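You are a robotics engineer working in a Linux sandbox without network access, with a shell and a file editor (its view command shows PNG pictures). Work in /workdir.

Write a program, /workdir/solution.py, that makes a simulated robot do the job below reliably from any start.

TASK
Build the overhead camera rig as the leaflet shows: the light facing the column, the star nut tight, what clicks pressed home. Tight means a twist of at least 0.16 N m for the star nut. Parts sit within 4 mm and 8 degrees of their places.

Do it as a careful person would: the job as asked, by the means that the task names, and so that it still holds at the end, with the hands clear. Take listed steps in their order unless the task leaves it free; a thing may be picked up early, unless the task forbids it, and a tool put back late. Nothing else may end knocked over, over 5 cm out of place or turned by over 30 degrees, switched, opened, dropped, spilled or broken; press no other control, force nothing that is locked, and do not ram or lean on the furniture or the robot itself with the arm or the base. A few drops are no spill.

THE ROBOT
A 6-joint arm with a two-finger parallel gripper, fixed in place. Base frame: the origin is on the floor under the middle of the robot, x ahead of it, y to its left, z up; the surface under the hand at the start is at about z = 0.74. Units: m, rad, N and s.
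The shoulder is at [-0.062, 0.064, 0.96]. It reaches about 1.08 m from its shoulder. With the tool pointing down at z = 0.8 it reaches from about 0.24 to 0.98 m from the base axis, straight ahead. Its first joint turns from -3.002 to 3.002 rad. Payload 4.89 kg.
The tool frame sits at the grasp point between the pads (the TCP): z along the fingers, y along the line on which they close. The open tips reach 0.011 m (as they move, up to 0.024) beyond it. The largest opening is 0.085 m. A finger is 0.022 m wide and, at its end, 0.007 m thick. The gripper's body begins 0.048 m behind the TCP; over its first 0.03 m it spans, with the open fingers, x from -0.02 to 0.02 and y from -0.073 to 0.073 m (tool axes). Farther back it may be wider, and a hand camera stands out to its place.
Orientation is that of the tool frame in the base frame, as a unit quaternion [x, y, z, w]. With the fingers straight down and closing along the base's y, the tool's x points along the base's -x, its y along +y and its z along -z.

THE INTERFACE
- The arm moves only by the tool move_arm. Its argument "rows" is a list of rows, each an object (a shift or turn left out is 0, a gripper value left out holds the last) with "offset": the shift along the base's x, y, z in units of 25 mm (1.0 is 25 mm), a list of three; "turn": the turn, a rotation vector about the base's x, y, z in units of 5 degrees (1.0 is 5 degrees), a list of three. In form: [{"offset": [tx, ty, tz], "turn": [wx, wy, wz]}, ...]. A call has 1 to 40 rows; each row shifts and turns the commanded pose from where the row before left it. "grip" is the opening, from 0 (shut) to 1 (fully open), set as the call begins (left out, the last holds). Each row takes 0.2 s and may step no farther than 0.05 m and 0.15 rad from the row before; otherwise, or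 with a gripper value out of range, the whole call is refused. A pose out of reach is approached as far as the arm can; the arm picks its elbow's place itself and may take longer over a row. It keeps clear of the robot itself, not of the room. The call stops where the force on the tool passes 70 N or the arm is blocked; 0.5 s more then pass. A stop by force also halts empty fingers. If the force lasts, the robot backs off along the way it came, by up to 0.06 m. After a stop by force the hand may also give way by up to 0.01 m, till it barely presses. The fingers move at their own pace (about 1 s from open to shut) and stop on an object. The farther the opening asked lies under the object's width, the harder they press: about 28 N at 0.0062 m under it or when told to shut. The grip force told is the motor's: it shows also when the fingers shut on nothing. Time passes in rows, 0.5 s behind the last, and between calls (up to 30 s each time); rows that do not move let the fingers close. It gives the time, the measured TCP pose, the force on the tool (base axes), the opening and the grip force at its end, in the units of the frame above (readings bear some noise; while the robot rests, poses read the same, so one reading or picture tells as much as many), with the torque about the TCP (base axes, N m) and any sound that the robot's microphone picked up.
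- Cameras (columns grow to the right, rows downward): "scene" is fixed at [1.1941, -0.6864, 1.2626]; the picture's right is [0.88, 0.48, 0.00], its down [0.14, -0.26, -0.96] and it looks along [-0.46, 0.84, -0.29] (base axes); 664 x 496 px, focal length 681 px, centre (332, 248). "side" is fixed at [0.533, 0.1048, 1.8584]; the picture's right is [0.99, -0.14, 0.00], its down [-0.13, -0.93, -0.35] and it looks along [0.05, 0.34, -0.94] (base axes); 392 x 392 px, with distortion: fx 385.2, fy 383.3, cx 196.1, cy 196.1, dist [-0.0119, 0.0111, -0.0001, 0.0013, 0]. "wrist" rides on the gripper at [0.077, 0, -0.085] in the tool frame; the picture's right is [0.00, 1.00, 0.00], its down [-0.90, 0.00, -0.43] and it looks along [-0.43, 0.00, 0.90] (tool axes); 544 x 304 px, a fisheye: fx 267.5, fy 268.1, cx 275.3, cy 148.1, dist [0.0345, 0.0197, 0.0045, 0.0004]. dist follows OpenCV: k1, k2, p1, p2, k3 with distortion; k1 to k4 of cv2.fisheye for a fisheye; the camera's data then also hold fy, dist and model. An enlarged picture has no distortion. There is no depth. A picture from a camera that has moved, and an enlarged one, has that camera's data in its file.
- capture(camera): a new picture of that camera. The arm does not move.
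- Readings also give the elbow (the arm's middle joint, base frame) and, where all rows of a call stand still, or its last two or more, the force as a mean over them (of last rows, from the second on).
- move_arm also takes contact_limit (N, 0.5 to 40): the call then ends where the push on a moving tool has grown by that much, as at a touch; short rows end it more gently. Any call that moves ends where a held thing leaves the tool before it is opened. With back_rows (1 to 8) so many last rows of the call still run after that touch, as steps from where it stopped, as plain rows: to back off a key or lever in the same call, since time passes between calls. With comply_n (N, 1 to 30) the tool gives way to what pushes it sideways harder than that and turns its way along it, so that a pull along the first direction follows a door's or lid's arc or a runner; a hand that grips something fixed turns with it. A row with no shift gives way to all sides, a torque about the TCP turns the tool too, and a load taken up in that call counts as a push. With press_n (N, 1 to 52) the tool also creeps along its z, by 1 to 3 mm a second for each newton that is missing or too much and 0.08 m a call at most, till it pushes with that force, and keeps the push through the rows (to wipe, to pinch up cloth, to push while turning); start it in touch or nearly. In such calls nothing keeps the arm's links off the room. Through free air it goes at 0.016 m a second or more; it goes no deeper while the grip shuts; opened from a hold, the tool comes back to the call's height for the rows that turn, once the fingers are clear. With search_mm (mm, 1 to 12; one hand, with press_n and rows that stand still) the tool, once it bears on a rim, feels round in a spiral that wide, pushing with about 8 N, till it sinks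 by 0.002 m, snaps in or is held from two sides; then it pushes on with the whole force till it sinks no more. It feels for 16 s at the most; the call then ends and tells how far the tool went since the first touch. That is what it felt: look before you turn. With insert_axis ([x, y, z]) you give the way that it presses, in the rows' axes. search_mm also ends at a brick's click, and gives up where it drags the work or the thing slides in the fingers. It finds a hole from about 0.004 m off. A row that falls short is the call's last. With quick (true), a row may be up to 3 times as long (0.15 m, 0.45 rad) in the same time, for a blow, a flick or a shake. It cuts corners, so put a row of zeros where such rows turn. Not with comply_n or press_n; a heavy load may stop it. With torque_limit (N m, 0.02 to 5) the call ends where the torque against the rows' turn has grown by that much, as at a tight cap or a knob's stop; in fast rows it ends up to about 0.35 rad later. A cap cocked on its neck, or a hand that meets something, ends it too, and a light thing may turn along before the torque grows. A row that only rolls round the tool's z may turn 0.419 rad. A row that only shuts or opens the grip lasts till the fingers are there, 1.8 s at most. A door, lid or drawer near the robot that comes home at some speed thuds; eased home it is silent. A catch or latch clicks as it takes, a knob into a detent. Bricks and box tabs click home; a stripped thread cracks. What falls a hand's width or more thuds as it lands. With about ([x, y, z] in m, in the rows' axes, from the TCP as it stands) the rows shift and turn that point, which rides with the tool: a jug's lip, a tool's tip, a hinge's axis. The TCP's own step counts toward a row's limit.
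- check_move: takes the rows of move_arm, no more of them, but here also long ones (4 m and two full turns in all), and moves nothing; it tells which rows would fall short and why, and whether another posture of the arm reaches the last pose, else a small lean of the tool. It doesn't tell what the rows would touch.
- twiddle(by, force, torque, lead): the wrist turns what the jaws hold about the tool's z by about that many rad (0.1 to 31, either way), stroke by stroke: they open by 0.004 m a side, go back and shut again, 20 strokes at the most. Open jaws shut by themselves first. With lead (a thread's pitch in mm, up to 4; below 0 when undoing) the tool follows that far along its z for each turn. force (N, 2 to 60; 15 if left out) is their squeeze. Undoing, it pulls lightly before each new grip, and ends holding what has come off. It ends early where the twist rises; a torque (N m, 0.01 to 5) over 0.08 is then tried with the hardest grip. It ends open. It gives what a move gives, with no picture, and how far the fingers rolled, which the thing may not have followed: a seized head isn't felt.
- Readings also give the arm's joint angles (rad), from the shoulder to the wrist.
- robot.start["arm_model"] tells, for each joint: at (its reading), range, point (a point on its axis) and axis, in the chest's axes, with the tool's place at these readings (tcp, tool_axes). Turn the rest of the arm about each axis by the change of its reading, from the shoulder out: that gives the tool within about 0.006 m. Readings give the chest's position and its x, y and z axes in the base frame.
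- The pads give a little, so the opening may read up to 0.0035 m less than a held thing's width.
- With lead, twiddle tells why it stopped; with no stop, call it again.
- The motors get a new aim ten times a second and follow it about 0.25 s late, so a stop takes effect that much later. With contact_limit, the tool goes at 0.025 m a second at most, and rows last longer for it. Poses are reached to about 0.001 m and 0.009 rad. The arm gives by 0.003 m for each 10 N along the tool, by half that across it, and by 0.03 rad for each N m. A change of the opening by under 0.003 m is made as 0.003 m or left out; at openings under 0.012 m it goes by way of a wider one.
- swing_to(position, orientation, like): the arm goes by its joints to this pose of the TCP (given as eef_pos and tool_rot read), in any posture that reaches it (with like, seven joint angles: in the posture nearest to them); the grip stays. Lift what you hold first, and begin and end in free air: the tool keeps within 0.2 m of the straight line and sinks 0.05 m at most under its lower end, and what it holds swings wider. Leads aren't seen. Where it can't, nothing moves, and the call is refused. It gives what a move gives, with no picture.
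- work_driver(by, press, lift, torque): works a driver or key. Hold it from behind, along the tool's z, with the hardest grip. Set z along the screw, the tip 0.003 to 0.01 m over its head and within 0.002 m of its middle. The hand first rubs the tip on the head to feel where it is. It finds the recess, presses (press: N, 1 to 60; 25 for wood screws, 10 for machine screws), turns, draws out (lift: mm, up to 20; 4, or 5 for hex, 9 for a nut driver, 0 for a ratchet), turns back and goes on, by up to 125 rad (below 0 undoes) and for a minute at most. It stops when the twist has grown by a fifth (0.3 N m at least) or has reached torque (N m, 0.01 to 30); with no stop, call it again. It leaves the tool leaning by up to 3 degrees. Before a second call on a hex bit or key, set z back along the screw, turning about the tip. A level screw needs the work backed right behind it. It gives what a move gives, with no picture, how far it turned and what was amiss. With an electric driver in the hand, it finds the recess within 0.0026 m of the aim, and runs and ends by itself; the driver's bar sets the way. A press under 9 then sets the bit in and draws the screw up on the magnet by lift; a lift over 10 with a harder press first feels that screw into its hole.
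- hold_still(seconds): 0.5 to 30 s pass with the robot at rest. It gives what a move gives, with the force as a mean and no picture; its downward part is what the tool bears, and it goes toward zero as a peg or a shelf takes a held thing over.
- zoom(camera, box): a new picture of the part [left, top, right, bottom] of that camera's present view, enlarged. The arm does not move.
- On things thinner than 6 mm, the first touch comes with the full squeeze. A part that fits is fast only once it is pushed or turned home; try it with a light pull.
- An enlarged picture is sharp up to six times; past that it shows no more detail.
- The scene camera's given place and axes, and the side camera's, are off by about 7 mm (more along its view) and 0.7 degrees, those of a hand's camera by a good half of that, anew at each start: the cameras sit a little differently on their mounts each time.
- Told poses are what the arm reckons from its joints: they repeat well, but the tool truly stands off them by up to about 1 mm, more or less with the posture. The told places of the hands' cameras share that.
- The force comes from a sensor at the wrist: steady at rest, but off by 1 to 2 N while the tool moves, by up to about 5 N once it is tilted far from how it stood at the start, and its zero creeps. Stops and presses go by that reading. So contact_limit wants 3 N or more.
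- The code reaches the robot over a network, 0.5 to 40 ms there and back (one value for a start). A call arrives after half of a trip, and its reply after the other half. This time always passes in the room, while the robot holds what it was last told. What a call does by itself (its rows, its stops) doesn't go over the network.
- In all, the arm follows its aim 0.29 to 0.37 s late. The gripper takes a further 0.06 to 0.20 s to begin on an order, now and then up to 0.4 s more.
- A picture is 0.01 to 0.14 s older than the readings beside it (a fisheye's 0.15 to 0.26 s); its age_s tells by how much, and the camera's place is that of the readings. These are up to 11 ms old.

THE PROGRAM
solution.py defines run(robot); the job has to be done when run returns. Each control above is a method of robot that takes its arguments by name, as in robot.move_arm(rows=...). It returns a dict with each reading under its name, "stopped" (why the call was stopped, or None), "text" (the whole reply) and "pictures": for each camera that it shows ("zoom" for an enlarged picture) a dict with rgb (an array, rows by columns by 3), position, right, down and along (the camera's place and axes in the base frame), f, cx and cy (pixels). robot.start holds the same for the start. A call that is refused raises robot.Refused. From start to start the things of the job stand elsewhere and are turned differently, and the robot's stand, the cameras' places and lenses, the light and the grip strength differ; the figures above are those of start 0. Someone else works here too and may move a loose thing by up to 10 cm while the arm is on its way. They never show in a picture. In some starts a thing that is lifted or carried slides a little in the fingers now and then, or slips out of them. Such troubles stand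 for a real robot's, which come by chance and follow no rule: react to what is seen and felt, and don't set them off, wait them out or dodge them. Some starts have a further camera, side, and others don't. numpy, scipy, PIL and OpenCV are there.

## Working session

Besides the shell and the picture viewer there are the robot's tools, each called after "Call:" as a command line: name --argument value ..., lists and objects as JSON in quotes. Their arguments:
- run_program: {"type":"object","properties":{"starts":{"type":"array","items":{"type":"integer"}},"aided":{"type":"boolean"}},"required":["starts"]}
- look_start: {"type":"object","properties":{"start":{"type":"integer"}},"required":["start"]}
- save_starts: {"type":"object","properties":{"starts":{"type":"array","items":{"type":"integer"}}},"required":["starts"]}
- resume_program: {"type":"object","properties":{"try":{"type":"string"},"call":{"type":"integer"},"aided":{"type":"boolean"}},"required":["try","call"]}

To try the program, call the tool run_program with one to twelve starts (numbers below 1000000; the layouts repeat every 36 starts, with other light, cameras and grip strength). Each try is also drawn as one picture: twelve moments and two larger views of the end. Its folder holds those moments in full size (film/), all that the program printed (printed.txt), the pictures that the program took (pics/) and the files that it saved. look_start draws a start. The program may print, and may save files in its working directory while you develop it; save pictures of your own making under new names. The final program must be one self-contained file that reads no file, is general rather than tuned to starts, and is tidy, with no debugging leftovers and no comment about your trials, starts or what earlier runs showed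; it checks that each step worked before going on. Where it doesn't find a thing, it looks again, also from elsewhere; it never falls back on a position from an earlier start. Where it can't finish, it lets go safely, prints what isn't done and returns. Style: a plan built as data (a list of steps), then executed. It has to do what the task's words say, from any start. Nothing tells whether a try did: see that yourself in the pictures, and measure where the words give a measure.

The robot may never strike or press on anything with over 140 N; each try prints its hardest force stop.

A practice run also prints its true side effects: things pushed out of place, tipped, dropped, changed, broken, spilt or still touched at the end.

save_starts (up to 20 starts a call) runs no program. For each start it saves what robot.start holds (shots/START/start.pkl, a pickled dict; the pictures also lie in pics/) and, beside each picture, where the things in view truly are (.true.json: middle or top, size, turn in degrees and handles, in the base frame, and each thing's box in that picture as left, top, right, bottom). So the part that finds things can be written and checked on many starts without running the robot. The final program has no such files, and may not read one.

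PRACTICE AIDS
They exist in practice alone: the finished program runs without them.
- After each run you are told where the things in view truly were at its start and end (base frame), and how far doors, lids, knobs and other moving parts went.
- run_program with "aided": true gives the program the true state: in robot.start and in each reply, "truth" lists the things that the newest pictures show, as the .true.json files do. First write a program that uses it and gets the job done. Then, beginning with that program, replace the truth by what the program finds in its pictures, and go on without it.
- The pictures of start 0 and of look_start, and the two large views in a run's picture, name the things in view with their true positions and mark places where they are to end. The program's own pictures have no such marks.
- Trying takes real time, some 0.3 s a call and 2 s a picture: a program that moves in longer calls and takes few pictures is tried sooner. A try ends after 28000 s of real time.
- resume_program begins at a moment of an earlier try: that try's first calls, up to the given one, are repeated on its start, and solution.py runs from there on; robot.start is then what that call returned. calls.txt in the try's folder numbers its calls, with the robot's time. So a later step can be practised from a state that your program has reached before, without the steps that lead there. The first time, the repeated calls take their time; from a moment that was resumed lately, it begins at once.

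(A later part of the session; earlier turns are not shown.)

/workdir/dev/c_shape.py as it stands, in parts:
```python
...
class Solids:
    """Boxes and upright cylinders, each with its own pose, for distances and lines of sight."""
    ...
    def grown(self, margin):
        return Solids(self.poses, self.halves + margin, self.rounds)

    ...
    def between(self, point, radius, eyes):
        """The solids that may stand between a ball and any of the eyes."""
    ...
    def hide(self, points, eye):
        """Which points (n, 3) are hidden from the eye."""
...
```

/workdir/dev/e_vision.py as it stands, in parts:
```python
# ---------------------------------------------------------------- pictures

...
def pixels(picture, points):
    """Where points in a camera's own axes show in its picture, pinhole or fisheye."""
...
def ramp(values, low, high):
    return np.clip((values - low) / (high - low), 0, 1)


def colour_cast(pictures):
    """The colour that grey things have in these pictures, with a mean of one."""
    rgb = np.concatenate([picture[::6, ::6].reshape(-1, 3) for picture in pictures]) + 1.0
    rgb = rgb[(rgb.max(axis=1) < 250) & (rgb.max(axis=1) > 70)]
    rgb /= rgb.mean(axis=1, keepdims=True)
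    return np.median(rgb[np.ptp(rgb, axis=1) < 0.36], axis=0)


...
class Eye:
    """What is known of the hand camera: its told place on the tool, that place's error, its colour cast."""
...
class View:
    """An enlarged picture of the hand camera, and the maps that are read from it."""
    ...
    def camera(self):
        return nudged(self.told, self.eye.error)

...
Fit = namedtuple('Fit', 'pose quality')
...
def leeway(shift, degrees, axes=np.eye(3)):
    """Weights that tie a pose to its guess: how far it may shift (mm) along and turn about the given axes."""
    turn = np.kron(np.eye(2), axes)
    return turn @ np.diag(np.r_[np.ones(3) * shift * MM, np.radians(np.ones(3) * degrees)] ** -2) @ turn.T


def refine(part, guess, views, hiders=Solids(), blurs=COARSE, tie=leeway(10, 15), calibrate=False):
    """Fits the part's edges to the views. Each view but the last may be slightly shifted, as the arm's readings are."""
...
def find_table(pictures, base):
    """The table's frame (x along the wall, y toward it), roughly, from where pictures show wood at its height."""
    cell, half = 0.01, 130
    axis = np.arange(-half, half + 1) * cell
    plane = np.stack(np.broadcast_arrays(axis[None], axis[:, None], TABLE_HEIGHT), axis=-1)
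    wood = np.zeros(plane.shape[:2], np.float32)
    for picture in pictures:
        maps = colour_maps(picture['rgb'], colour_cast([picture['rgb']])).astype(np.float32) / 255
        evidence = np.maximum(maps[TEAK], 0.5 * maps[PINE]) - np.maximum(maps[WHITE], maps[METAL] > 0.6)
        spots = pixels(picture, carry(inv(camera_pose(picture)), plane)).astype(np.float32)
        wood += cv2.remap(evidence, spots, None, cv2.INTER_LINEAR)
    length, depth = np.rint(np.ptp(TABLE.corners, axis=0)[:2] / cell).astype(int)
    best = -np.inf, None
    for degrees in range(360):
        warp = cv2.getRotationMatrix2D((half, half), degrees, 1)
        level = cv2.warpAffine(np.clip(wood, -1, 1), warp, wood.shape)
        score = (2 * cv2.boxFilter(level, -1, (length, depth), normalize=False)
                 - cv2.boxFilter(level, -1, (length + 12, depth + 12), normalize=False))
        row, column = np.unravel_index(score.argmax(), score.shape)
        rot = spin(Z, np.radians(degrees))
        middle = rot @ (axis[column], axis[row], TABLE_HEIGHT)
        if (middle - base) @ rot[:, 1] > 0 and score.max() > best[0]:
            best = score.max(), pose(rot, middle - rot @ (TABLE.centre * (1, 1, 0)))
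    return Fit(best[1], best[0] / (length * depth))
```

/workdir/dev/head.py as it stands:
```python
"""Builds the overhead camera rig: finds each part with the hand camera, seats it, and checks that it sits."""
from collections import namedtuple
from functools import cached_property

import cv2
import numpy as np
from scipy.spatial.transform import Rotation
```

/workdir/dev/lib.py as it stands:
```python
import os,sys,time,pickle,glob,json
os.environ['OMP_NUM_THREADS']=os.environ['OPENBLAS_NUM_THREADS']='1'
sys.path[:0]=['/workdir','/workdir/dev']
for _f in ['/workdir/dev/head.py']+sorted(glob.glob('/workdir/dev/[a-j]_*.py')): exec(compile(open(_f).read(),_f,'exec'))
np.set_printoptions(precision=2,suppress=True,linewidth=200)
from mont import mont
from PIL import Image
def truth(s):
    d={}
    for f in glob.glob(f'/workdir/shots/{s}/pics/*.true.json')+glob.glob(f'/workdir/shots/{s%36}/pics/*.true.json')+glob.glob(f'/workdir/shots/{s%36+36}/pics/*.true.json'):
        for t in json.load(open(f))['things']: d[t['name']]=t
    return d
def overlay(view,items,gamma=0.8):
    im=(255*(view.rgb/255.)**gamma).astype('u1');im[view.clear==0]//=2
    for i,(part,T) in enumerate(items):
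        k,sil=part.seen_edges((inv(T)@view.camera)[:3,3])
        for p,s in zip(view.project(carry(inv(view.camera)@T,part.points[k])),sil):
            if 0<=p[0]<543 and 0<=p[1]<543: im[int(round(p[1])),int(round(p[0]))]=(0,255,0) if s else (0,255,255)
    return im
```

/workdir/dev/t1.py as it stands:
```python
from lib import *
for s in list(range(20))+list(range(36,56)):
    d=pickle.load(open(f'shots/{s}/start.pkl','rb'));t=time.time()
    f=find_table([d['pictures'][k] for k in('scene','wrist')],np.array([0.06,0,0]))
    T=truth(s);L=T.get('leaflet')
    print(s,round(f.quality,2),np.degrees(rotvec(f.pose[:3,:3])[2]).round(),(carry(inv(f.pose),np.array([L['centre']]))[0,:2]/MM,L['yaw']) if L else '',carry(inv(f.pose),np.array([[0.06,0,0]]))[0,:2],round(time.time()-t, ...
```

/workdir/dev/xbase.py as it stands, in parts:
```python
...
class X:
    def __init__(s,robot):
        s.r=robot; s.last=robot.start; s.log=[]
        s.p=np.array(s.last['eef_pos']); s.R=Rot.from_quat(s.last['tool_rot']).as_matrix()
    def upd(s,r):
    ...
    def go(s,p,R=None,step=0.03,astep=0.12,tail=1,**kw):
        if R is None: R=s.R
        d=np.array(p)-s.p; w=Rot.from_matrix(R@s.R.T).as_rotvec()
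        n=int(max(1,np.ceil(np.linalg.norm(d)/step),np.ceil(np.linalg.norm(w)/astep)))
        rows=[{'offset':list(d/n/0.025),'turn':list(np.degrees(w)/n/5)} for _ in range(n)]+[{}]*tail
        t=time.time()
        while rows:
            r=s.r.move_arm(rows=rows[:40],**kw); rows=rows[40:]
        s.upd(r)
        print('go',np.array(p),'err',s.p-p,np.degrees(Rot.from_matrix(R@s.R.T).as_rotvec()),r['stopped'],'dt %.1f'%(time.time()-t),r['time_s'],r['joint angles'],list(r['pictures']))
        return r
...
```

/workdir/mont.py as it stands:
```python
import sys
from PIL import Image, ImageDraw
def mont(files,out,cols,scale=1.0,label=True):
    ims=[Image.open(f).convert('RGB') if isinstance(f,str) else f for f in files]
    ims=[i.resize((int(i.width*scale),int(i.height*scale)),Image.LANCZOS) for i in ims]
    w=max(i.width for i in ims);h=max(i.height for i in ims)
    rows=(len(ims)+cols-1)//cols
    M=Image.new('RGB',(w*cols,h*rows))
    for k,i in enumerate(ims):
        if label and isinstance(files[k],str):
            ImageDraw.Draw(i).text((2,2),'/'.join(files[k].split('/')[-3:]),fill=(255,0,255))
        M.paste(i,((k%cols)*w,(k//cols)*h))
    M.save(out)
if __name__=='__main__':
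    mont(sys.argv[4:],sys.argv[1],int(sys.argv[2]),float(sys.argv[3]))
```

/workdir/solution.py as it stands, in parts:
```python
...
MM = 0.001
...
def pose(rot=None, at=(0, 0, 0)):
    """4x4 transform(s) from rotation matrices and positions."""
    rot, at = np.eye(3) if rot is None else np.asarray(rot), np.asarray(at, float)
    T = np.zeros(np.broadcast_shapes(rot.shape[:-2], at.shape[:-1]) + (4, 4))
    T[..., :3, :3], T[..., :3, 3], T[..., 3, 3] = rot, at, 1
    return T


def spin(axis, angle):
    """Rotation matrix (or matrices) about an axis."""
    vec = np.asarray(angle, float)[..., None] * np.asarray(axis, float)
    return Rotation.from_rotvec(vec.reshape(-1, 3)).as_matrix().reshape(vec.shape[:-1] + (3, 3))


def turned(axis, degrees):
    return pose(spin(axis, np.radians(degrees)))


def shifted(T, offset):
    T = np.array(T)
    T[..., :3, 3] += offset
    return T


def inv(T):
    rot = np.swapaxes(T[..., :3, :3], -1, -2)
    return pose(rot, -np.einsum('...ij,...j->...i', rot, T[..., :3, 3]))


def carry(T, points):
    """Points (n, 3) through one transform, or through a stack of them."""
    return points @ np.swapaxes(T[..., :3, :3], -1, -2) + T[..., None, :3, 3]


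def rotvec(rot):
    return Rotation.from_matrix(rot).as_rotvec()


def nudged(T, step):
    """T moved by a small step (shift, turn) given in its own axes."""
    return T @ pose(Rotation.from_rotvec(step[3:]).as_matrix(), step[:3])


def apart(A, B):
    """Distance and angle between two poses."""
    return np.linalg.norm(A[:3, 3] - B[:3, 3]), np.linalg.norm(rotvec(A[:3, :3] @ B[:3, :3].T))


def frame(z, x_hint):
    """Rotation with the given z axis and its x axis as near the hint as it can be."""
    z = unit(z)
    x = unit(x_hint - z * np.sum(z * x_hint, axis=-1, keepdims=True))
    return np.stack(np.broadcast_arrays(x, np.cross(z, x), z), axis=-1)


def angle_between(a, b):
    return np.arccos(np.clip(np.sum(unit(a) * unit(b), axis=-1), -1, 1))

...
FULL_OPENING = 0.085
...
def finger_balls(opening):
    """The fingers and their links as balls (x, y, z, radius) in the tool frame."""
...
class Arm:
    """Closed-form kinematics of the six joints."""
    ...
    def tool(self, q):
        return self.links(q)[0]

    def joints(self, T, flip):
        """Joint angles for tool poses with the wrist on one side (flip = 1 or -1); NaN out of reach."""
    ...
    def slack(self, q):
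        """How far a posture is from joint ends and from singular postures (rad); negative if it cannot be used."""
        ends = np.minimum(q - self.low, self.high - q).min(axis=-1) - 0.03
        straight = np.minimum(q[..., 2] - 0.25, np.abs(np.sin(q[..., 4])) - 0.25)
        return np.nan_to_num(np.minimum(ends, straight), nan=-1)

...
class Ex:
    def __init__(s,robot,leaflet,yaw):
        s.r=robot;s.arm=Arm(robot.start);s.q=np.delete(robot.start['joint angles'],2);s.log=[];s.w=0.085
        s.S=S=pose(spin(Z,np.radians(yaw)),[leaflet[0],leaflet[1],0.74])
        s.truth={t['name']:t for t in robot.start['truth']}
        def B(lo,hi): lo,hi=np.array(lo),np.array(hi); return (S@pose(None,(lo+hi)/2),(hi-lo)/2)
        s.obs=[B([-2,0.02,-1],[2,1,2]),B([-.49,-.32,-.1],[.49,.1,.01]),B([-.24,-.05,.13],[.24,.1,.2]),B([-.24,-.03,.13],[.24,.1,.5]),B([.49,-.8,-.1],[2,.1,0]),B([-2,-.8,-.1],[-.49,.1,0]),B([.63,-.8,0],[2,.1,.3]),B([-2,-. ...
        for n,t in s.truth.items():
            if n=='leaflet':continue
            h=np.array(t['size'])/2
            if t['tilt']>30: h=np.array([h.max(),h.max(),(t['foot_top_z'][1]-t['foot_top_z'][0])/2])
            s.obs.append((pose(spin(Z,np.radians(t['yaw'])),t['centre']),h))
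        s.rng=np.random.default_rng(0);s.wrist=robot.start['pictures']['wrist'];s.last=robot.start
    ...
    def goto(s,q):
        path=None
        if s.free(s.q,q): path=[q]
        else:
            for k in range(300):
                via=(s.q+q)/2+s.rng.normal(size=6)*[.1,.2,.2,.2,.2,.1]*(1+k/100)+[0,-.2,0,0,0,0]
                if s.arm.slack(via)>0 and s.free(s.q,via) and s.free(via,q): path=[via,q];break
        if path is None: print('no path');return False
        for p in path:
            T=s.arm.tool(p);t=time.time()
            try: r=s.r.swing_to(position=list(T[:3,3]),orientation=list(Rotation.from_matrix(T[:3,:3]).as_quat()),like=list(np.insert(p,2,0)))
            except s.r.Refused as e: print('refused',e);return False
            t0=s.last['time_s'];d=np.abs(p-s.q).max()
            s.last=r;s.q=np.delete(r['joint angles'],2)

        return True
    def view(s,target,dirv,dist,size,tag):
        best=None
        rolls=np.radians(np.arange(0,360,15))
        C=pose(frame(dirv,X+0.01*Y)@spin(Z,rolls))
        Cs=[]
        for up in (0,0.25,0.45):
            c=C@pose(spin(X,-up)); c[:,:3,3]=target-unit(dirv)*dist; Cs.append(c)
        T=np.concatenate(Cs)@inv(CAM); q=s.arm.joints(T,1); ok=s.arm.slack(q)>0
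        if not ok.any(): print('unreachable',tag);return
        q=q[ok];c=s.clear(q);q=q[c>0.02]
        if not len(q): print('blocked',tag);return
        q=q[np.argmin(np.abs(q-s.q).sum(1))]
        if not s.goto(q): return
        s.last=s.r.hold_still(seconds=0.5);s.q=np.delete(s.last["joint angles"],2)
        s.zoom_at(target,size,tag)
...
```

```bash
cd /workdir && python3 - <<'E'
s=open('dev/e_vision.py').read()
old=s[s.index("    for degrees in range(360):"):s.index("    return Fit(best[1]")]
new='''    for degrees in range(360):
        warp = cv2.getRotationMatrix2D((half, half), degrees, 1)
        level = cv2.warpAffine(np.clip(wood, -1, 1), warp, wood.shape)
        score = (2 * cv2.boxFilter(level, -1, (length, depth), normalize=False)
                 - cv2.boxFilter(level, -1, (length + 12, depth + 12), normalize=False))
        rot = spin(Z, np.radians(degrees))
        offset = plane - base @ rot
        score[(np.abs(offset[..., 0]) > 0.5) | (offset[..., 1] < 0.3) | (offset[..., 1] > 1.0)] = -np.inf
        if score.max() > best[0]:
            best = score.max(), pose(rot, rot @ (plane.reshape(-1, 3)[score.argmax()] - TABLE.centre * (1, 1, 0)))
'''
s=s.replace(old,new).replace("0.5 * maps[PINE]) -","0.3 * maps[PINE]) -")
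s=s.replace('''"""The table's frame (x along the wall, y toward it), roughly, from where pictures show wood at its height."""''','''"""The frame of the table in front of the robot (x along the wall, y toward it), from where pictures show wood."""''')
open('dev/e_vision.py','w').write(s)
E
python3 dev/t1.py | awk '{printf "%s | ", $0; if (NR%2==0) print ""}' | sed 's/array//g'
cat > dev/f_motion.py <<'E'
# ---------------------------------------------------------------- moving

class Setback(Exception):
    """Something did not work as planned; the step may be tried again."""


Load = namedtuple('Load', 'part grip')  # a part in the fingers and its pose in the tool frame


def room(table, base):
    """What stands round the work: table tops, wall, leaflet with its ledge, the neighbours' things, the pedestal."""
    boxes = [((-0.485, -0.32, -0.06), (0.485, 0.1, 0)), ((-2, -0.9, -0.06), (-0.485, 0.1, 0)), ((0.485, -0.9, -0.06), (2, 0.1, 0)),
             ((-2, 0.02, -1), (2, 1, 2)), ((-0.24, -0.045, 0.135), (0.24, 0.1, 0.17)),
             ((-2, -0.9, 0), (-0.65, 0.1, 0.3)), ((0.63, -0.9, 0), (2, 0.1, 0.3))]
    leaflet = Solids.box((-0.235, -0.002, -0.17), (0.235, 0.05, 0.17)).at(shifted(turned(X, -6), (0, 0, 0.31)))
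    pedestal = Solids.box(base - (0.2, 0.2, 1), base + (0.14, 0.2, -0.14))
    return sum((Solids.box(*box) for box in boxes), leaflet).at(table) + pedestal


def finger_gap(tools, opening, world):
    balls = finger_balls(opening)
    return (world.distance(carry(tools, balls[:, :3]), 0.05) - balls[:, 3]).min(axis=-1)


def arm_gap(arm, q, world):
    """How far the arm and the hand's body keep from the world and the hand from the forearm, less a margin."""
    balls = arm.balls(q)
    gap = (world.distance(balls[..., :3], 0.11) - balls[..., 3]).min(axis=-1) - 4 * MM
    hand, forearm = balls[..., -3:, None, :], balls[..., None, :9, :]
    own = np.linalg.norm(hand[..., :3] - forearm[..., :3], axis=-1) - hand[..., 3] - forearm[..., 3]
    return np.minimum(gap, own.min(axis=(-1, -2)) - 15 * MM)


class Hand:
    """The robot's latest readings and its moves."""

    def __init__(self, robot):
        self.robot, self.arm, self.rng = robot, Arm(robot.start), np.random.default_rng(1)
        self.note(robot.start)
        self.eye = Eye(robot.start['pictures']['wrist'], self.tool)
        self.load = None

    def note(self, reply):
        self.tool = pose(Rotation.from_quat(reply['tool_rot']).as_matrix(), reply['eef_pos'])
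        self.q, self.width = np.delete(reply['joint angles'], 2), reply['width']
        self.force, self.stopped, self.text = np.array(reply['wrist_force']), reply['stopped'], reply.get('text', '')

    def call(self, control, **arguments):
        self.note(getattr(self.robot, control)(**arguments))

    def rest(self, seconds=0.5):
        self.call('hold_still', seconds=seconds)

    def grip(self, opening):
        self.call('move_arm', rows=[{}], grip=float(np.clip(opening / FULL_OPENING, 0, 1)))

    def slide(self, goal, speed=0.1, **options):
        """Takes the tool straight to a pose."""
        shift, turn = goal[:3, 3] - self.tool[:3, 3], rotvec(goal[:3, :3] @ self.tool[:3, :3].T)
        count = int(np.clip(np.ceil(max(np.linalg.norm(shift) / (0.2 * speed), np.linalg.norm(turn) / 0.08)), 1, 40))
        row = {'offset': (shift / count / 0.025).tolist(), 'turn': (np.degrees(turn) / count / 5).tolist()}
        self.call('move_arm', rows=[row] * count, **options)

    def settle_at(self, goal):
        """Brings the tool to a nearby pose, closely."""
        for _ in range(3):
            distance, angle = apart(self.tool, goal)
            if distance < 0.3 * MM and angle < 0.003:
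                return
            self.slide(goal, 0.06)

    def gap(self, q, world):
        """The least free distance of arm, fingers and load in each posture."""
        tools = self.arm.tool(q)
        gap = np.minimum(arm_gap(self.arm, q, world), finger_gap(tools, self.width, world))
        if self.load:
            gap = np.minimum(gap, world.distance(carry(tools @ self.load.grip, self.load.part.hull), 0.05).min(axis=-1))
        return gap

    def effort(self, q):
        return np.abs(q - self.q) @ (1, 1, 1, 0.6, 0.6, 0.35)

    def path_cost(self, path, world, table):
        """The cost of a way through these postures; infinite if it comes too near anything."""
        legs = [np.linspace(a, b, 3 + int(np.abs(b - a) @ (40, 40, 30, 20, 15, 8))) for a, b in zip(path, path[1:])]
        for leg in legs:
            track = self.arm.tool(leg)[:, :3, 3]
            stray = np.linalg.norm(track - np.linspace(track[0], track[-1], len(track)), axis=1).max()
            if stray > 0.16 or track[:, 2].min() < track[[0, -1], 2].min() - 0.035:
                return np.inf
        q = np.concatenate(legs)
        track, gap = self.arm.tool(q)[:, :3, 3], self.gap(q, world)
        travel = np.r_[0, np.cumsum(np.linalg.norm(np.diff(track, axis=0), axis=1))]
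        needed = np.minimum(gap[0] + 0.15 * travel, gap[-1] + 0.15 * travel[::-1].max() - 0.15 * travel) - 3 * MM
        if (gap < np.minimum(needed, 0.02)).any():
            return np.inf
        overhang = np.maximum(-0.28 - carry(inv(table), track)[:, 1], 0).max() if self.load else 0
        return np.abs(np.diff(path, axis=0)).max(axis=1).sum() + 0.7 * len(legs) + 3 * travel[-1] + 20 * overhang

    def route(self, goal, world, table):
        """Postures that lead to the goal through free air, or None."""
        best, found = (self.path_cost([self.q, goal], world, table), [goal]), 0
        if best[0] < np.inf and not self.load:
            return best[1]
        for attempt in range(400):
            shares = [(0.5,), (0,), (1,), (0, 1), (0.15, 0.85), (0, 0.5, 1)][attempt % 6]
            wildness = min(attempt / 150, 1)
            aside = table[:3, :3] @ self.rng.uniform((-0.1 * wildness, -0.08 - 0.15 * wildness, 0), (0.1 * wildness, 0.02, 0.1 + 0.15 * wildness))
            q = self.q + np.array(shares)[:, None] * (goal - self.q)
            q[:, 3:] += self.rng.normal(size=(len(q), 3)) * 0.4 * wildness * (attempt % 12 >= 6)
            tools = self.arm.tool(q)
            ends = self.tool[:3, 3] + np.array(shares)[:, None] * (self.arm.tool(goal)[:3, 3] - self.tool[:3, 3])
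            vias = self.arm.joints(pose(tools[:, :3, :3], ends + aside), np.sign(q[:, 4]))
            if (self.arm.slack(vias) < 0).any():
                continue
            cost = self.path_cost([self.q, *vias, goal], world, table)
            best, found = min(best, (cost, [*vias, goal]), key=lambda option: option[0]), found + (cost < np.inf)
            if found >= 6 or (found and attempt > 60):
                break
        return best[1] if best[0] < np.inf else None

    def travel(self, goal, world, table):
        """Swings to a posture through free air; False if there is no way."""
        for _ in range(3):
            path = self.route(goal, world, table)
            if path is None:
                return False
            try:
                for q in path:
                    self.swing(q)
                return True
            except self.robot.Refused:
                self.rest()
        return False

    def swing(self, q):
        T = self.arm.tool(q)
        self.call('swing_to', position=T[:3, 3].tolist(), orientation=Rotation.from_matrix(T[:3, :3]).as_quat().tolist(),
                  like=np.insert(q, 2, 0).tolist())
        if self.stopped:
            raise Setback(f'the arm was stopped on its way: {self.stopped}')

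    def postures(self, tools):
        """Both wrist postures for each tool pose that can be used: the poses' indices and the joint angles."""
        q = np.concatenate([self.arm.joints(tools, flip) for flip in (1, -1)])
        usable = np.flatnonzero(self.arm.slack(q) > 0)
        return usable % len(tools), q[usable]

    def snap(self, points):
        """An enlarged picture of these points from where the hand is."""
        lens = self.eye.lens
        spots = pixels(lens, carry(inv(nudged(self.tool @ self.eye.mount, self.eye.error)), points))
        size = np.array(lens['rgb'].shape[1::-1])
        low, high = np.clip([spots.min(axis=0), spots.max(axis=0)], 0, size)
        half = np.clip((high - low).max() / 2 + 8, 55, size[1] / 2)
        middle = np.clip((low + high) / 2, half, size - half)
        reply = self.robot.zoom(camera='wrist', box=[int(v) for v in np.r_[middle - half, middle + half]])
        return View(reply['pictures']['zoom'], self.eye, self.width)

    def look(self, points, distance, world, table, elevations=(35, 50, 65), unlike=(), hiders=None):
        """Goes where the camera sees these points, from a side unlike the given views', and takes a picture."""
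        target = points.mean(axis=0)
        up, around = np.radians(np.meshgrid(elevations, np.arange(0, 360, 20))).reshape(2, -1)
        sides = np.c_[np.cos(up) * np.cos(around), np.cos(up) * np.sin(around), np.sin(up)]
        eyes = np.concatenate([target + sides * distance * far for far in (1, 1.35)])
        hiders = (world if hiders is None else hiders).between(target, 0.1 + np.ptp(points, axis=0).max(), eyes)
        cost = np.array([8 * hiders.hide(points, eye).mean() for eye in eyes]) + np.repeat([0, 1.0], len(sides))
        for view in unlike:
            cost += 6 * ramp(angle_between(eyes - target, view.camera[:3, 3] - target), 0.3 + 0.09 / distance, 0.2)
        aims = (spin(Z, np.radians(np.arange(0, 360, 20)))[:, None] @ spin(X, np.array([-0.15, 0.1]))).reshape(-1, 3, 3)
        cameras = pose(frame(target - eyes, X + 0.01 * Y)[:, None] @ aims, eyes[:, None]).reshape(-1, 4, 4)
        which, q = self.postures(cameras @ inv(self.eye.mount))
        seen = carry(inv(cameras[which]), points)
        right, down = np.abs(seen[..., 0]) / seen[..., 2], seen[..., 1] / seen[..., 2]
        lost = (np.abs(down) > 0.55) | (right > 0.6) | ((down > 0.14) & (right > self.width * 3.5 - 0.03))
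        cost = cost[which // len(aims)] + 8 * lost.mean(axis=1) + self.effort(q) + 2 * ramp(self.arm.slack(q), 0.15, 0)
        order, tries = np.argsort(cost), 0
        for chunk in np.array_split(order, 1 + len(order) // 150):
            for k in chunk[self.gap(q[chunk], world) > 0.018][:3] if len(chunk) else ():
                if self.travel(q[k], world, table):
                    self.rest()
                    return self.snap(points)
                tries += 1
            if tries > 5:
                break
        return None

E
cat > dev/run_survey.py <<'E'
def grid(xs, ys, zs):
    return np.stack(np.meshgrid(xs, ys, zs), axis=-1).reshape(-1, 3)
def run(robot):
    hand=Hand(robot);log=[]
    pics=robot.start['pictures']
    table=find_table([pics['scene'],pics['wrist']],hand.arm.base).pose
    R=room(table,hand.arm.base)
    world=R.grown(0.025)+Solids.box((-0.6,-0.35,0),(0.6,0,0.13)).at(table)
    zoom=robot.zoom
    class Rb:
        Refused=robot.Refused
        def __getattr__(s,k): return getattr(robot,k)
        def zoom(s,**k):
            r=zoom(**k);log.append(dict(pic=r['pictures']['zoom'],truth=r.get('truth'),width=hand.width,tool=hand.tool,t=r.get('time_s')));return r
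    hand.robot=Rb()
    views=[];xs=np.linspace(-0.48,0.48,7)
    if (inv(table)@hand.tool)[0,3]>0: xs=xs[::-1]
    for x in xs:
        t=time.process_time()
        pts=carry(table,grid(x+np.linspace(-0.15,0.15,4),np.linspace(-0.33,0.02,5),[0.01]))
        v=hand.look(pts,0.37,world,table,(62,72,82),views[-1:],R)
        print(x,v is not None,time.process_time()-t)
        if v: views.append(v)
    hand.eye.cast=colour_cast([v.rgb for v in views])
    fit=refine(TABLE,table,views,blurs=np.array([20,15,10,6,4,3,2])*MM,tie=leeway((30,30,1),(0.1,0.1,3)))
    table=fit.pose;print('table',fit.quality)
    n=len(log)
    T={t['name']:t for l in log for t in l['truth']}
    S=T['slate stand'];S=pose(spin(Z,np.radians(S['yaw'])),np.array(S['centre'])-[0,0,0.022])
    R=room(table,hand.arm.base)
    world=R.grown(0.005)+Solids.box((-0.6,-0.35,0),(-0.17,0,0.13)).at(table)+Solids.box((-0.6,-0.35,0),(0.6,0,0.09)).at(table)
    vs=[]
    for k in range(5):
        v=hand.look(carry(S,grid(np.linspace(-.11,.11,4),np.linspace(-.06,.06,3),[0.03])),0.24,world,table,(45,60,80),vs,R)
        if v: vs.append(v)
    pickle.dump(dict(log=log,n=n,table=table,start={k:v for k,v in robot.start.items() if k!='pictures'},wrist=pics['wrist']),open('log.pkl','wb'))
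E
cat > dev/mk.sh <<'E'
#!/bin/bash
cd /workdir; (cat dev/head.py dev/[a-j]_*.py; for f in "$@"; do echo "import time,pickle"; cat $f; done) > solution.py; python3 -c "import ast;ast.parse(open('solution.py').read())"; wc -l solution.py
E
chmod +x dev/mk.sh; dev/mk.sh dev/run_survey.py
```

```text
0 0.77 -45.0  [-0.06 -0.88] 0.36 | 1 0.59 -44.0  [-0.06 -0.92] 0.34 | 
2 0.8 -44.0 (([-1.98,  3.25]), -45.0) [-0.04 -0.78] 0.31 | 3 0.68 -43.0 (([14.83, 21.91]), -45.0) [-0.04 -0.81] 0.31 | 
4 0.62 -46.0 (([-0.37, -2.78]), -45.0) [-0.11 -0.79] 0.33 | 5 0.64 -47.0 (([-7.28, -0.14]), -45.0) [-0.1  -0.84] 0.31 | 
6 0.64 -44.0 (([-10.23,  13.64]), -45.0) [-0.05 -0.87] 0.31 | 7 0.73 -45.0  [ 0.07 -0.87] 0.32 | 
8 0.5 -45.0 (([4.14, 4.49]), -45.0) [ 0.03 -0.78] 0.33 | 9 0.72 -45.0  [-0.09 -0.86] 0.32 | 
10 0.63 -45.0 (([3.84, 5.19]), -45.0) [-0.07 -0.78] 0.31 | 11 0.68 -45.0 (([-5.65,  4.69]), -45.0) [-0.03 -0.83] 0.32 | 
12 0.7 -137.0  [-0.14 -0.67] 0.33 | 13 0.69 -44.0 (([ 9.3, -7.6]), -45.0) [-0.13 -0.84] 0.32 | 
14 0.65 -45.0  [-0.02 -0.93] 0.33 | 15 0.79 -45.0 (([ 4.35, -5.31]), -45.0) [-0.02 -0.84] 0.32 | 
16 0.67 -45.0 (([23.64, 14.49]), -45.0) [ 0.   -0.77] 0.33 | 17 0.81 -135.0 (([-6.16, -5.22]), -135.0) [-0.16 -0.69] 0.33 | 
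18 0.68 -45.0  [-0.03 -0.89] 0.33 | 19 0.79 -45.0 (([13.84,  5.19]), -45.0) [-0.06 -0.78] 0.32 | 
36 0.71 -44.0  [-0.08 -0.86] 0.32 | 37 0.71 -44.0  [-0.07 -0.92] 0.32 | 
38 0.75 -46.0 (([-10.76,   5.47]), -45.0) [-0.02 -0.78] 0.32 | 39 0.64 -46.0 (([-0.93, -4.32]), -45.0) [-0.01 -0.84] 0.33 | 
40 0.55 -46.0 (([9.63, 7.22]), -45.0) [-0.1  -0.78] 0.33 | 41 0.63 -44.0 (([ 8.58, 11.71]), -45.0) [-0.13 -0.82] 0.32 | 
42 0.78 -45.0 (([3.64, 4.9 ]), -45.0) [-0.02 -0.88] 0.32 | 43 0.74 -45.0  [ 0.08 -0.89] 0.33 | 
44 0.64 -45.0 (([-15.86,  -5.51]), -45.0) [ 0.01 -0.79] 0.32 | 45 0.68 -43.0  [-0.11 -0.89] 0.32 | 
46 0.65 -44.0 (([-11.77,   3.08]), -45.0) [-0.1  -0.78] 0.33 | 47 0.75 -45.0 (([4.35, 4.69]), -45.0) [-0.02 -0.83] 0.34 | 
48 0.72 -134.0  [-0.17 -0.68] 0.34 | 49 0.66 -45.0 (([-15.95,  -4.6 ]), -45.0) [-0.14 -0.84] 0.33 | 
50 0.62 -46.0  [ 0.01 -0.92] 0.33 | 51 0.68 -45.0 (([-5.65,  4.69]), -45.0) [-0.03 -0.83] 0.33 | 
52 0.68 -45.0 (([43.64, -5.51]), -45.0) [ 0.02 -0.79] 0.33 | 53 0.75 -136.0 (([ 11.18, -13.34]), -135.0) [-0.13 -0.7 ] 0.33 | 
54 0.69 -45.0  [-0.02 -0.87] 0.34 | 55 0.74 -44.0 (([18.23,  3.08]), -45.0) [-0.07 -0.78] 0.34 | 
1021 solution.py
```

Call:
run_program --starts '[0,12]' --aided true

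```text
start 0: the program ran to its end; ended at 39 s after 37 calls; force stops 0; side effects: none; picture: runs/009_start0/film.png
truly, at the start (base frame, m): slate stand middle [0.654, 0.507, 0.762], turned -53.0 degrees; red boom middle [0.347, 0.618, 0.775], turned -45.0 degrees; counterweight middle [0.413, 0.858, 0.759], turned -167.0 degrees; small camera middle [0.902, 0.201, 0.779], turned -141.0 degrees; black column middle [0.425, 0.766, 0.806], turned -45.0 degrees; silver column middle [0.496, 0.695, 0.798], turned -45.0 degrees; star nut middle [0.395, 0.73, 0.758], turned 91.0 degrees; battery pack middle [0.75, 0.294, 0.759], turned 9.0 degrees; microphone middle [0.696, 0.269, 0.754], turned 138.0 degrees; foam windscreen middle [0.863, 0.117, 0.768], turned -106.0 degrees; video light middle [0.752, 0.136, 0.75], turned -108.0 degrees; column board middle [0.404, 0.674, 0.748], turned -45.0 degrees; gas cartridge middle [-0.042, 0.759, 0.774], turned -45.0 degrees; cartridge rest middle [-0.04, 0.762, 0.748], turned -45.0 degrees
truly, at the end (base frame, m): slate stand middle [0.654, 0.507, 0.762], turned -53.0 degrees; red boom middle [0.347, 0.618, 0.775], turned -45.0 degrees; counterweight middle [0.413, 0.858, 0.759], turned -167.0 degrees; small camera middle [0.902, 0.201, 0.779], turned -141.0 degrees; black column middle [0.425, 0.766, 0.806], turned -45.0 degrees; silver column middle [0.496, 0.695, 0.798], turned -45.0 degrees; star nut middle [0.395, 0.73, 0.758], turned 91.0 degrees; battery pack middle [0.75, 0.294, 0.759], turned 9.0 degrees; microphone middle [0.696, 0.269, 0.754], turned 138.0 degrees; foam windscreen middle [0.863, 0.117, 0.768], turned -106.0 degrees; video light middle [0.752, 0.136, 0.75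], turned -108.0 degrees; leaflet middle [0.735, 0.573, 1.05], turned -45.0 degrees; column board middle [0.404, 0.674, 0.748], turned -45.0 degrees; camera board middle [0.872, 0.259, 0.748], turned -42.0 degrees
-0.48 True 0.02501072900000001
-0.31999999999999995 True 0.02548962900000007
-0.15999999999999998 True 0.025933289000000026
0.0 True 0.025770890999999962
0.16000000000000003 True 0.022615377000000048
0.32000000000000006 True 0.022979108000000026
0.48 True 0.024421478000000052
table 0.3508745415695233

start 12: the program ran to its end; ended at 54 s after 60 calls; force stops 0; side effects: none; picture: runs/009_start12/film.png
truly, at the start (base frame, m): slate stand middle [0.351, -0.512, 0.762], turned -130.0 degrees; red boom middle [0.476, -0.205, 0.775], turned -135.0 degrees; counterweight middle [0.693, -0.308, 0.754], turned -3.0 degrees; small camera middle [0.122, -0.618, 0.779], turned 87.0 degrees; black column middle [0.624, -0.283, 0.806], turned -135.0 degrees; silver column middle [0.554, -0.354, 0.798], turned -135.0 degrees; star nut middle [0.633, -0.394, 0.75], turned 59.0 degrees; battery pack middle [0.016, -0.669, 0.759], turned 26.0 degrees; microphone middle [0.139, -0.835, 0.759], turned 67.0 degrees; foam windscreen middle [0.025, -0.81, 0.768], turned 148.0 degrees; video light middle [0.107, -0.772, 0.758], turned 158.0 degrees; column board middle [0.533, -0.262, 0.748], turned -135.0 degrees; gas cartridge middle [0.618, 0.184, 0.774], turned -135.0 degrees; cartridge rest middle [0.621, 0.181, 0.748], turned -135.0 degrees
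truly, at the end (base frame, m): slate stand middle [0.351, -0.512, 0.762], turned -130.0 degrees; red boom middle [0.476, -0.205, 0.775], turned -135.0 degrees; counterweight middle [0.693, -0.308, 0.754], turned -3.0 degrees; small camera middle [0.122, -0.618, 0.779], turned 87.0 degrees; black column middle [0.624, -0.283, 0.806], turned -135.0 degrees; silver column middle [0.554, -0.354, 0.798], turned -135.0 degrees; star nut middle [0.633, -0.394, 0.75], turned 59.0 degrees; battery pack middle [0.016, -0.669, 0.759], turned 26.0 degrees; microphone middle [0.139, -0.835, 0.759], turned 67.0 degrees; foam windscreen middle [0.025, -0.81, 0.768], turned 148.0 degrees; video light middle [0.107, -0.772, 0.758], turned 158.0 degrees; leaflet middle [0.432, -0.593, 1.05], turned -135.0 degrees; column board middle [0.533, -0.262, 0.748], turned -135.0 degrees; camera board middle [0.097, -0.735, 0.748], turned -136.0 degrees
-0.48 True 0.02547759000000005
-0.31999999999999995 True 0.026649510000000043
-0.15999999999999998 True 0.028066202999999956
0.0 True 0.027939100999999966
0.16000000000000003 True 0.02452790100000002
0.32000000000000006 True 0.02431229800000001
0.48 True 0.06359073600000009
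table 0.45120141968904065
```

```bash
cd /workdir; python3 mont.py /tmp/m.png 6 0.55 runs/009_start0/pics/*zoom.png runs/009_start12/pics/*zoom.png; cat runs/009_start12/calls.txt | awk '{printf "%s ",$0}'
```

```text
1 1.5 s swing_to 2 2.5 s hold_still 3 2.6 s zoom 4 5.3 s swing_to 5 6.3 s hold_still 6 6.4 s zoom 7 8.3 s swing_to 8 9.4 s hold_still 9 9.4 s zoom 10 11.2 s swing_to 11 12.2 s hold_still 12 12.2 s zoom 13 14.2 s swing_to 14 15.3 s hold_still 15 15.3 s zoom 16 17.1 s swing_to 17 18.2 s hold_still 18 18.2 s zoom 19 19.3 s hold_still 20 20.4 s hold_still 21 21.5 s hold_still 22 22.5 s hold_still 23 23.6 s hold_still 24 24.7 s hold_still 25 25.8 s hold_still 26 26.8 s hold_still 27 27.9 s hold_still 28 29.0 s hold_still 29 30.1 s hold_still 30 31.1 s hold_still 31 32.9 s swing_to 32 34.0 s hold_still 33 34.0 s zoom 34 35.9 s swing_to 35 36.9 s hold_still 36 37.0 s zoom 37 39.8 s swing_to 38 40.8 s hold_still 39 40.9 s zoom 40 43.6 s swing_to 41 44.6 s hold_still 42 44.7 s zoom 43 47.3 s swing_to 44 48.4 s hold_still 45 48.4 s zoom 46 53.2 s swing_to 47 54.2 s hold_still 48 54.3 s zoom 
```

View /tmp/m.png

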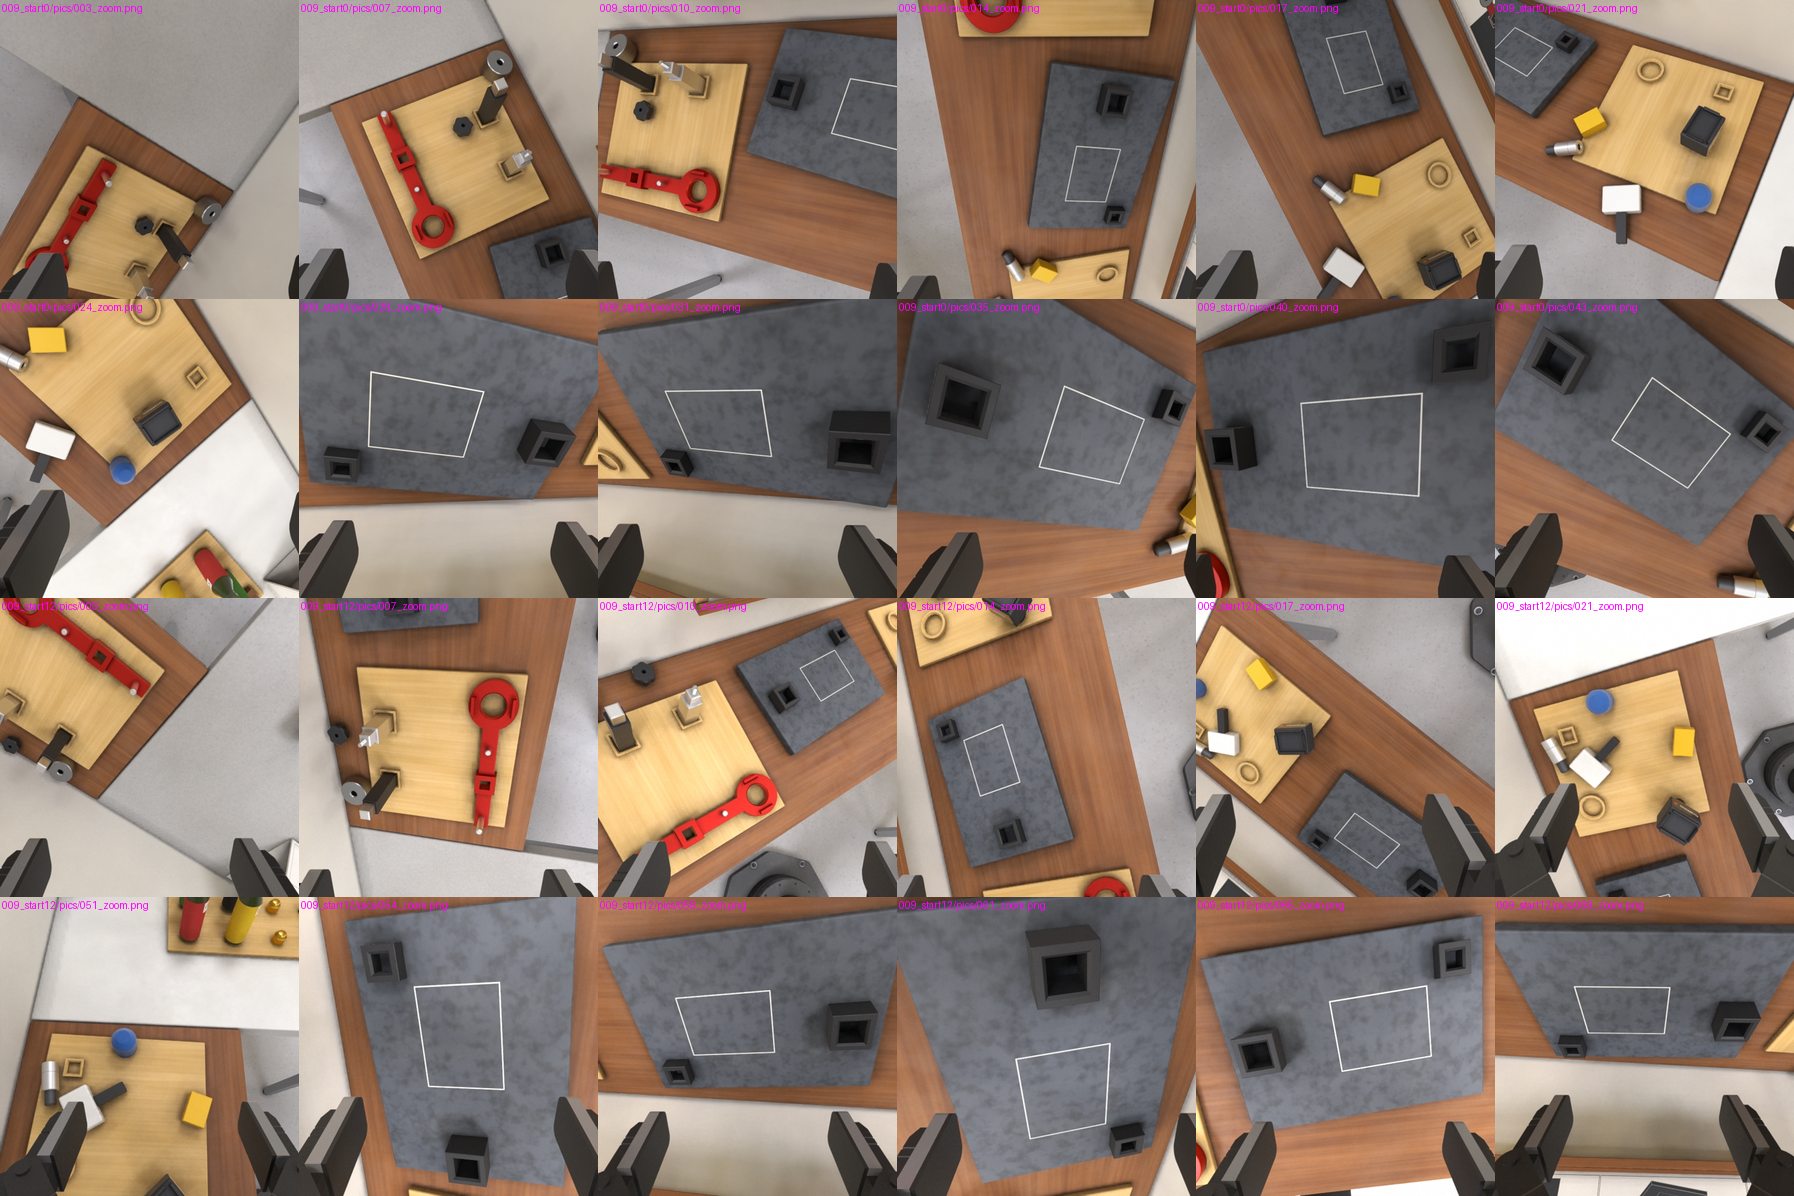

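```bash
cd /workdir && python3 - <<'E'
s=open('dev/run_survey.py').read()
s=s.replace("        def zoom(s,**k):","""        def swing_to(s,**k):
            try: return robot.swing_to(**k)
            except robot.Refused as e: print('refused',str(e)[:150],hand.q.round(2),np.delete(k['like'],2).round(2),np.round(k['position'],3));raise
        def zoom(s,**k):""").replace("        print(x,v is not None,time.process_time()-t)\n","")
open('dev/run_survey.py','w').write(s)
E
dev/mk.sh dev/run_survey.py
```

```text
1023 solution.py
```

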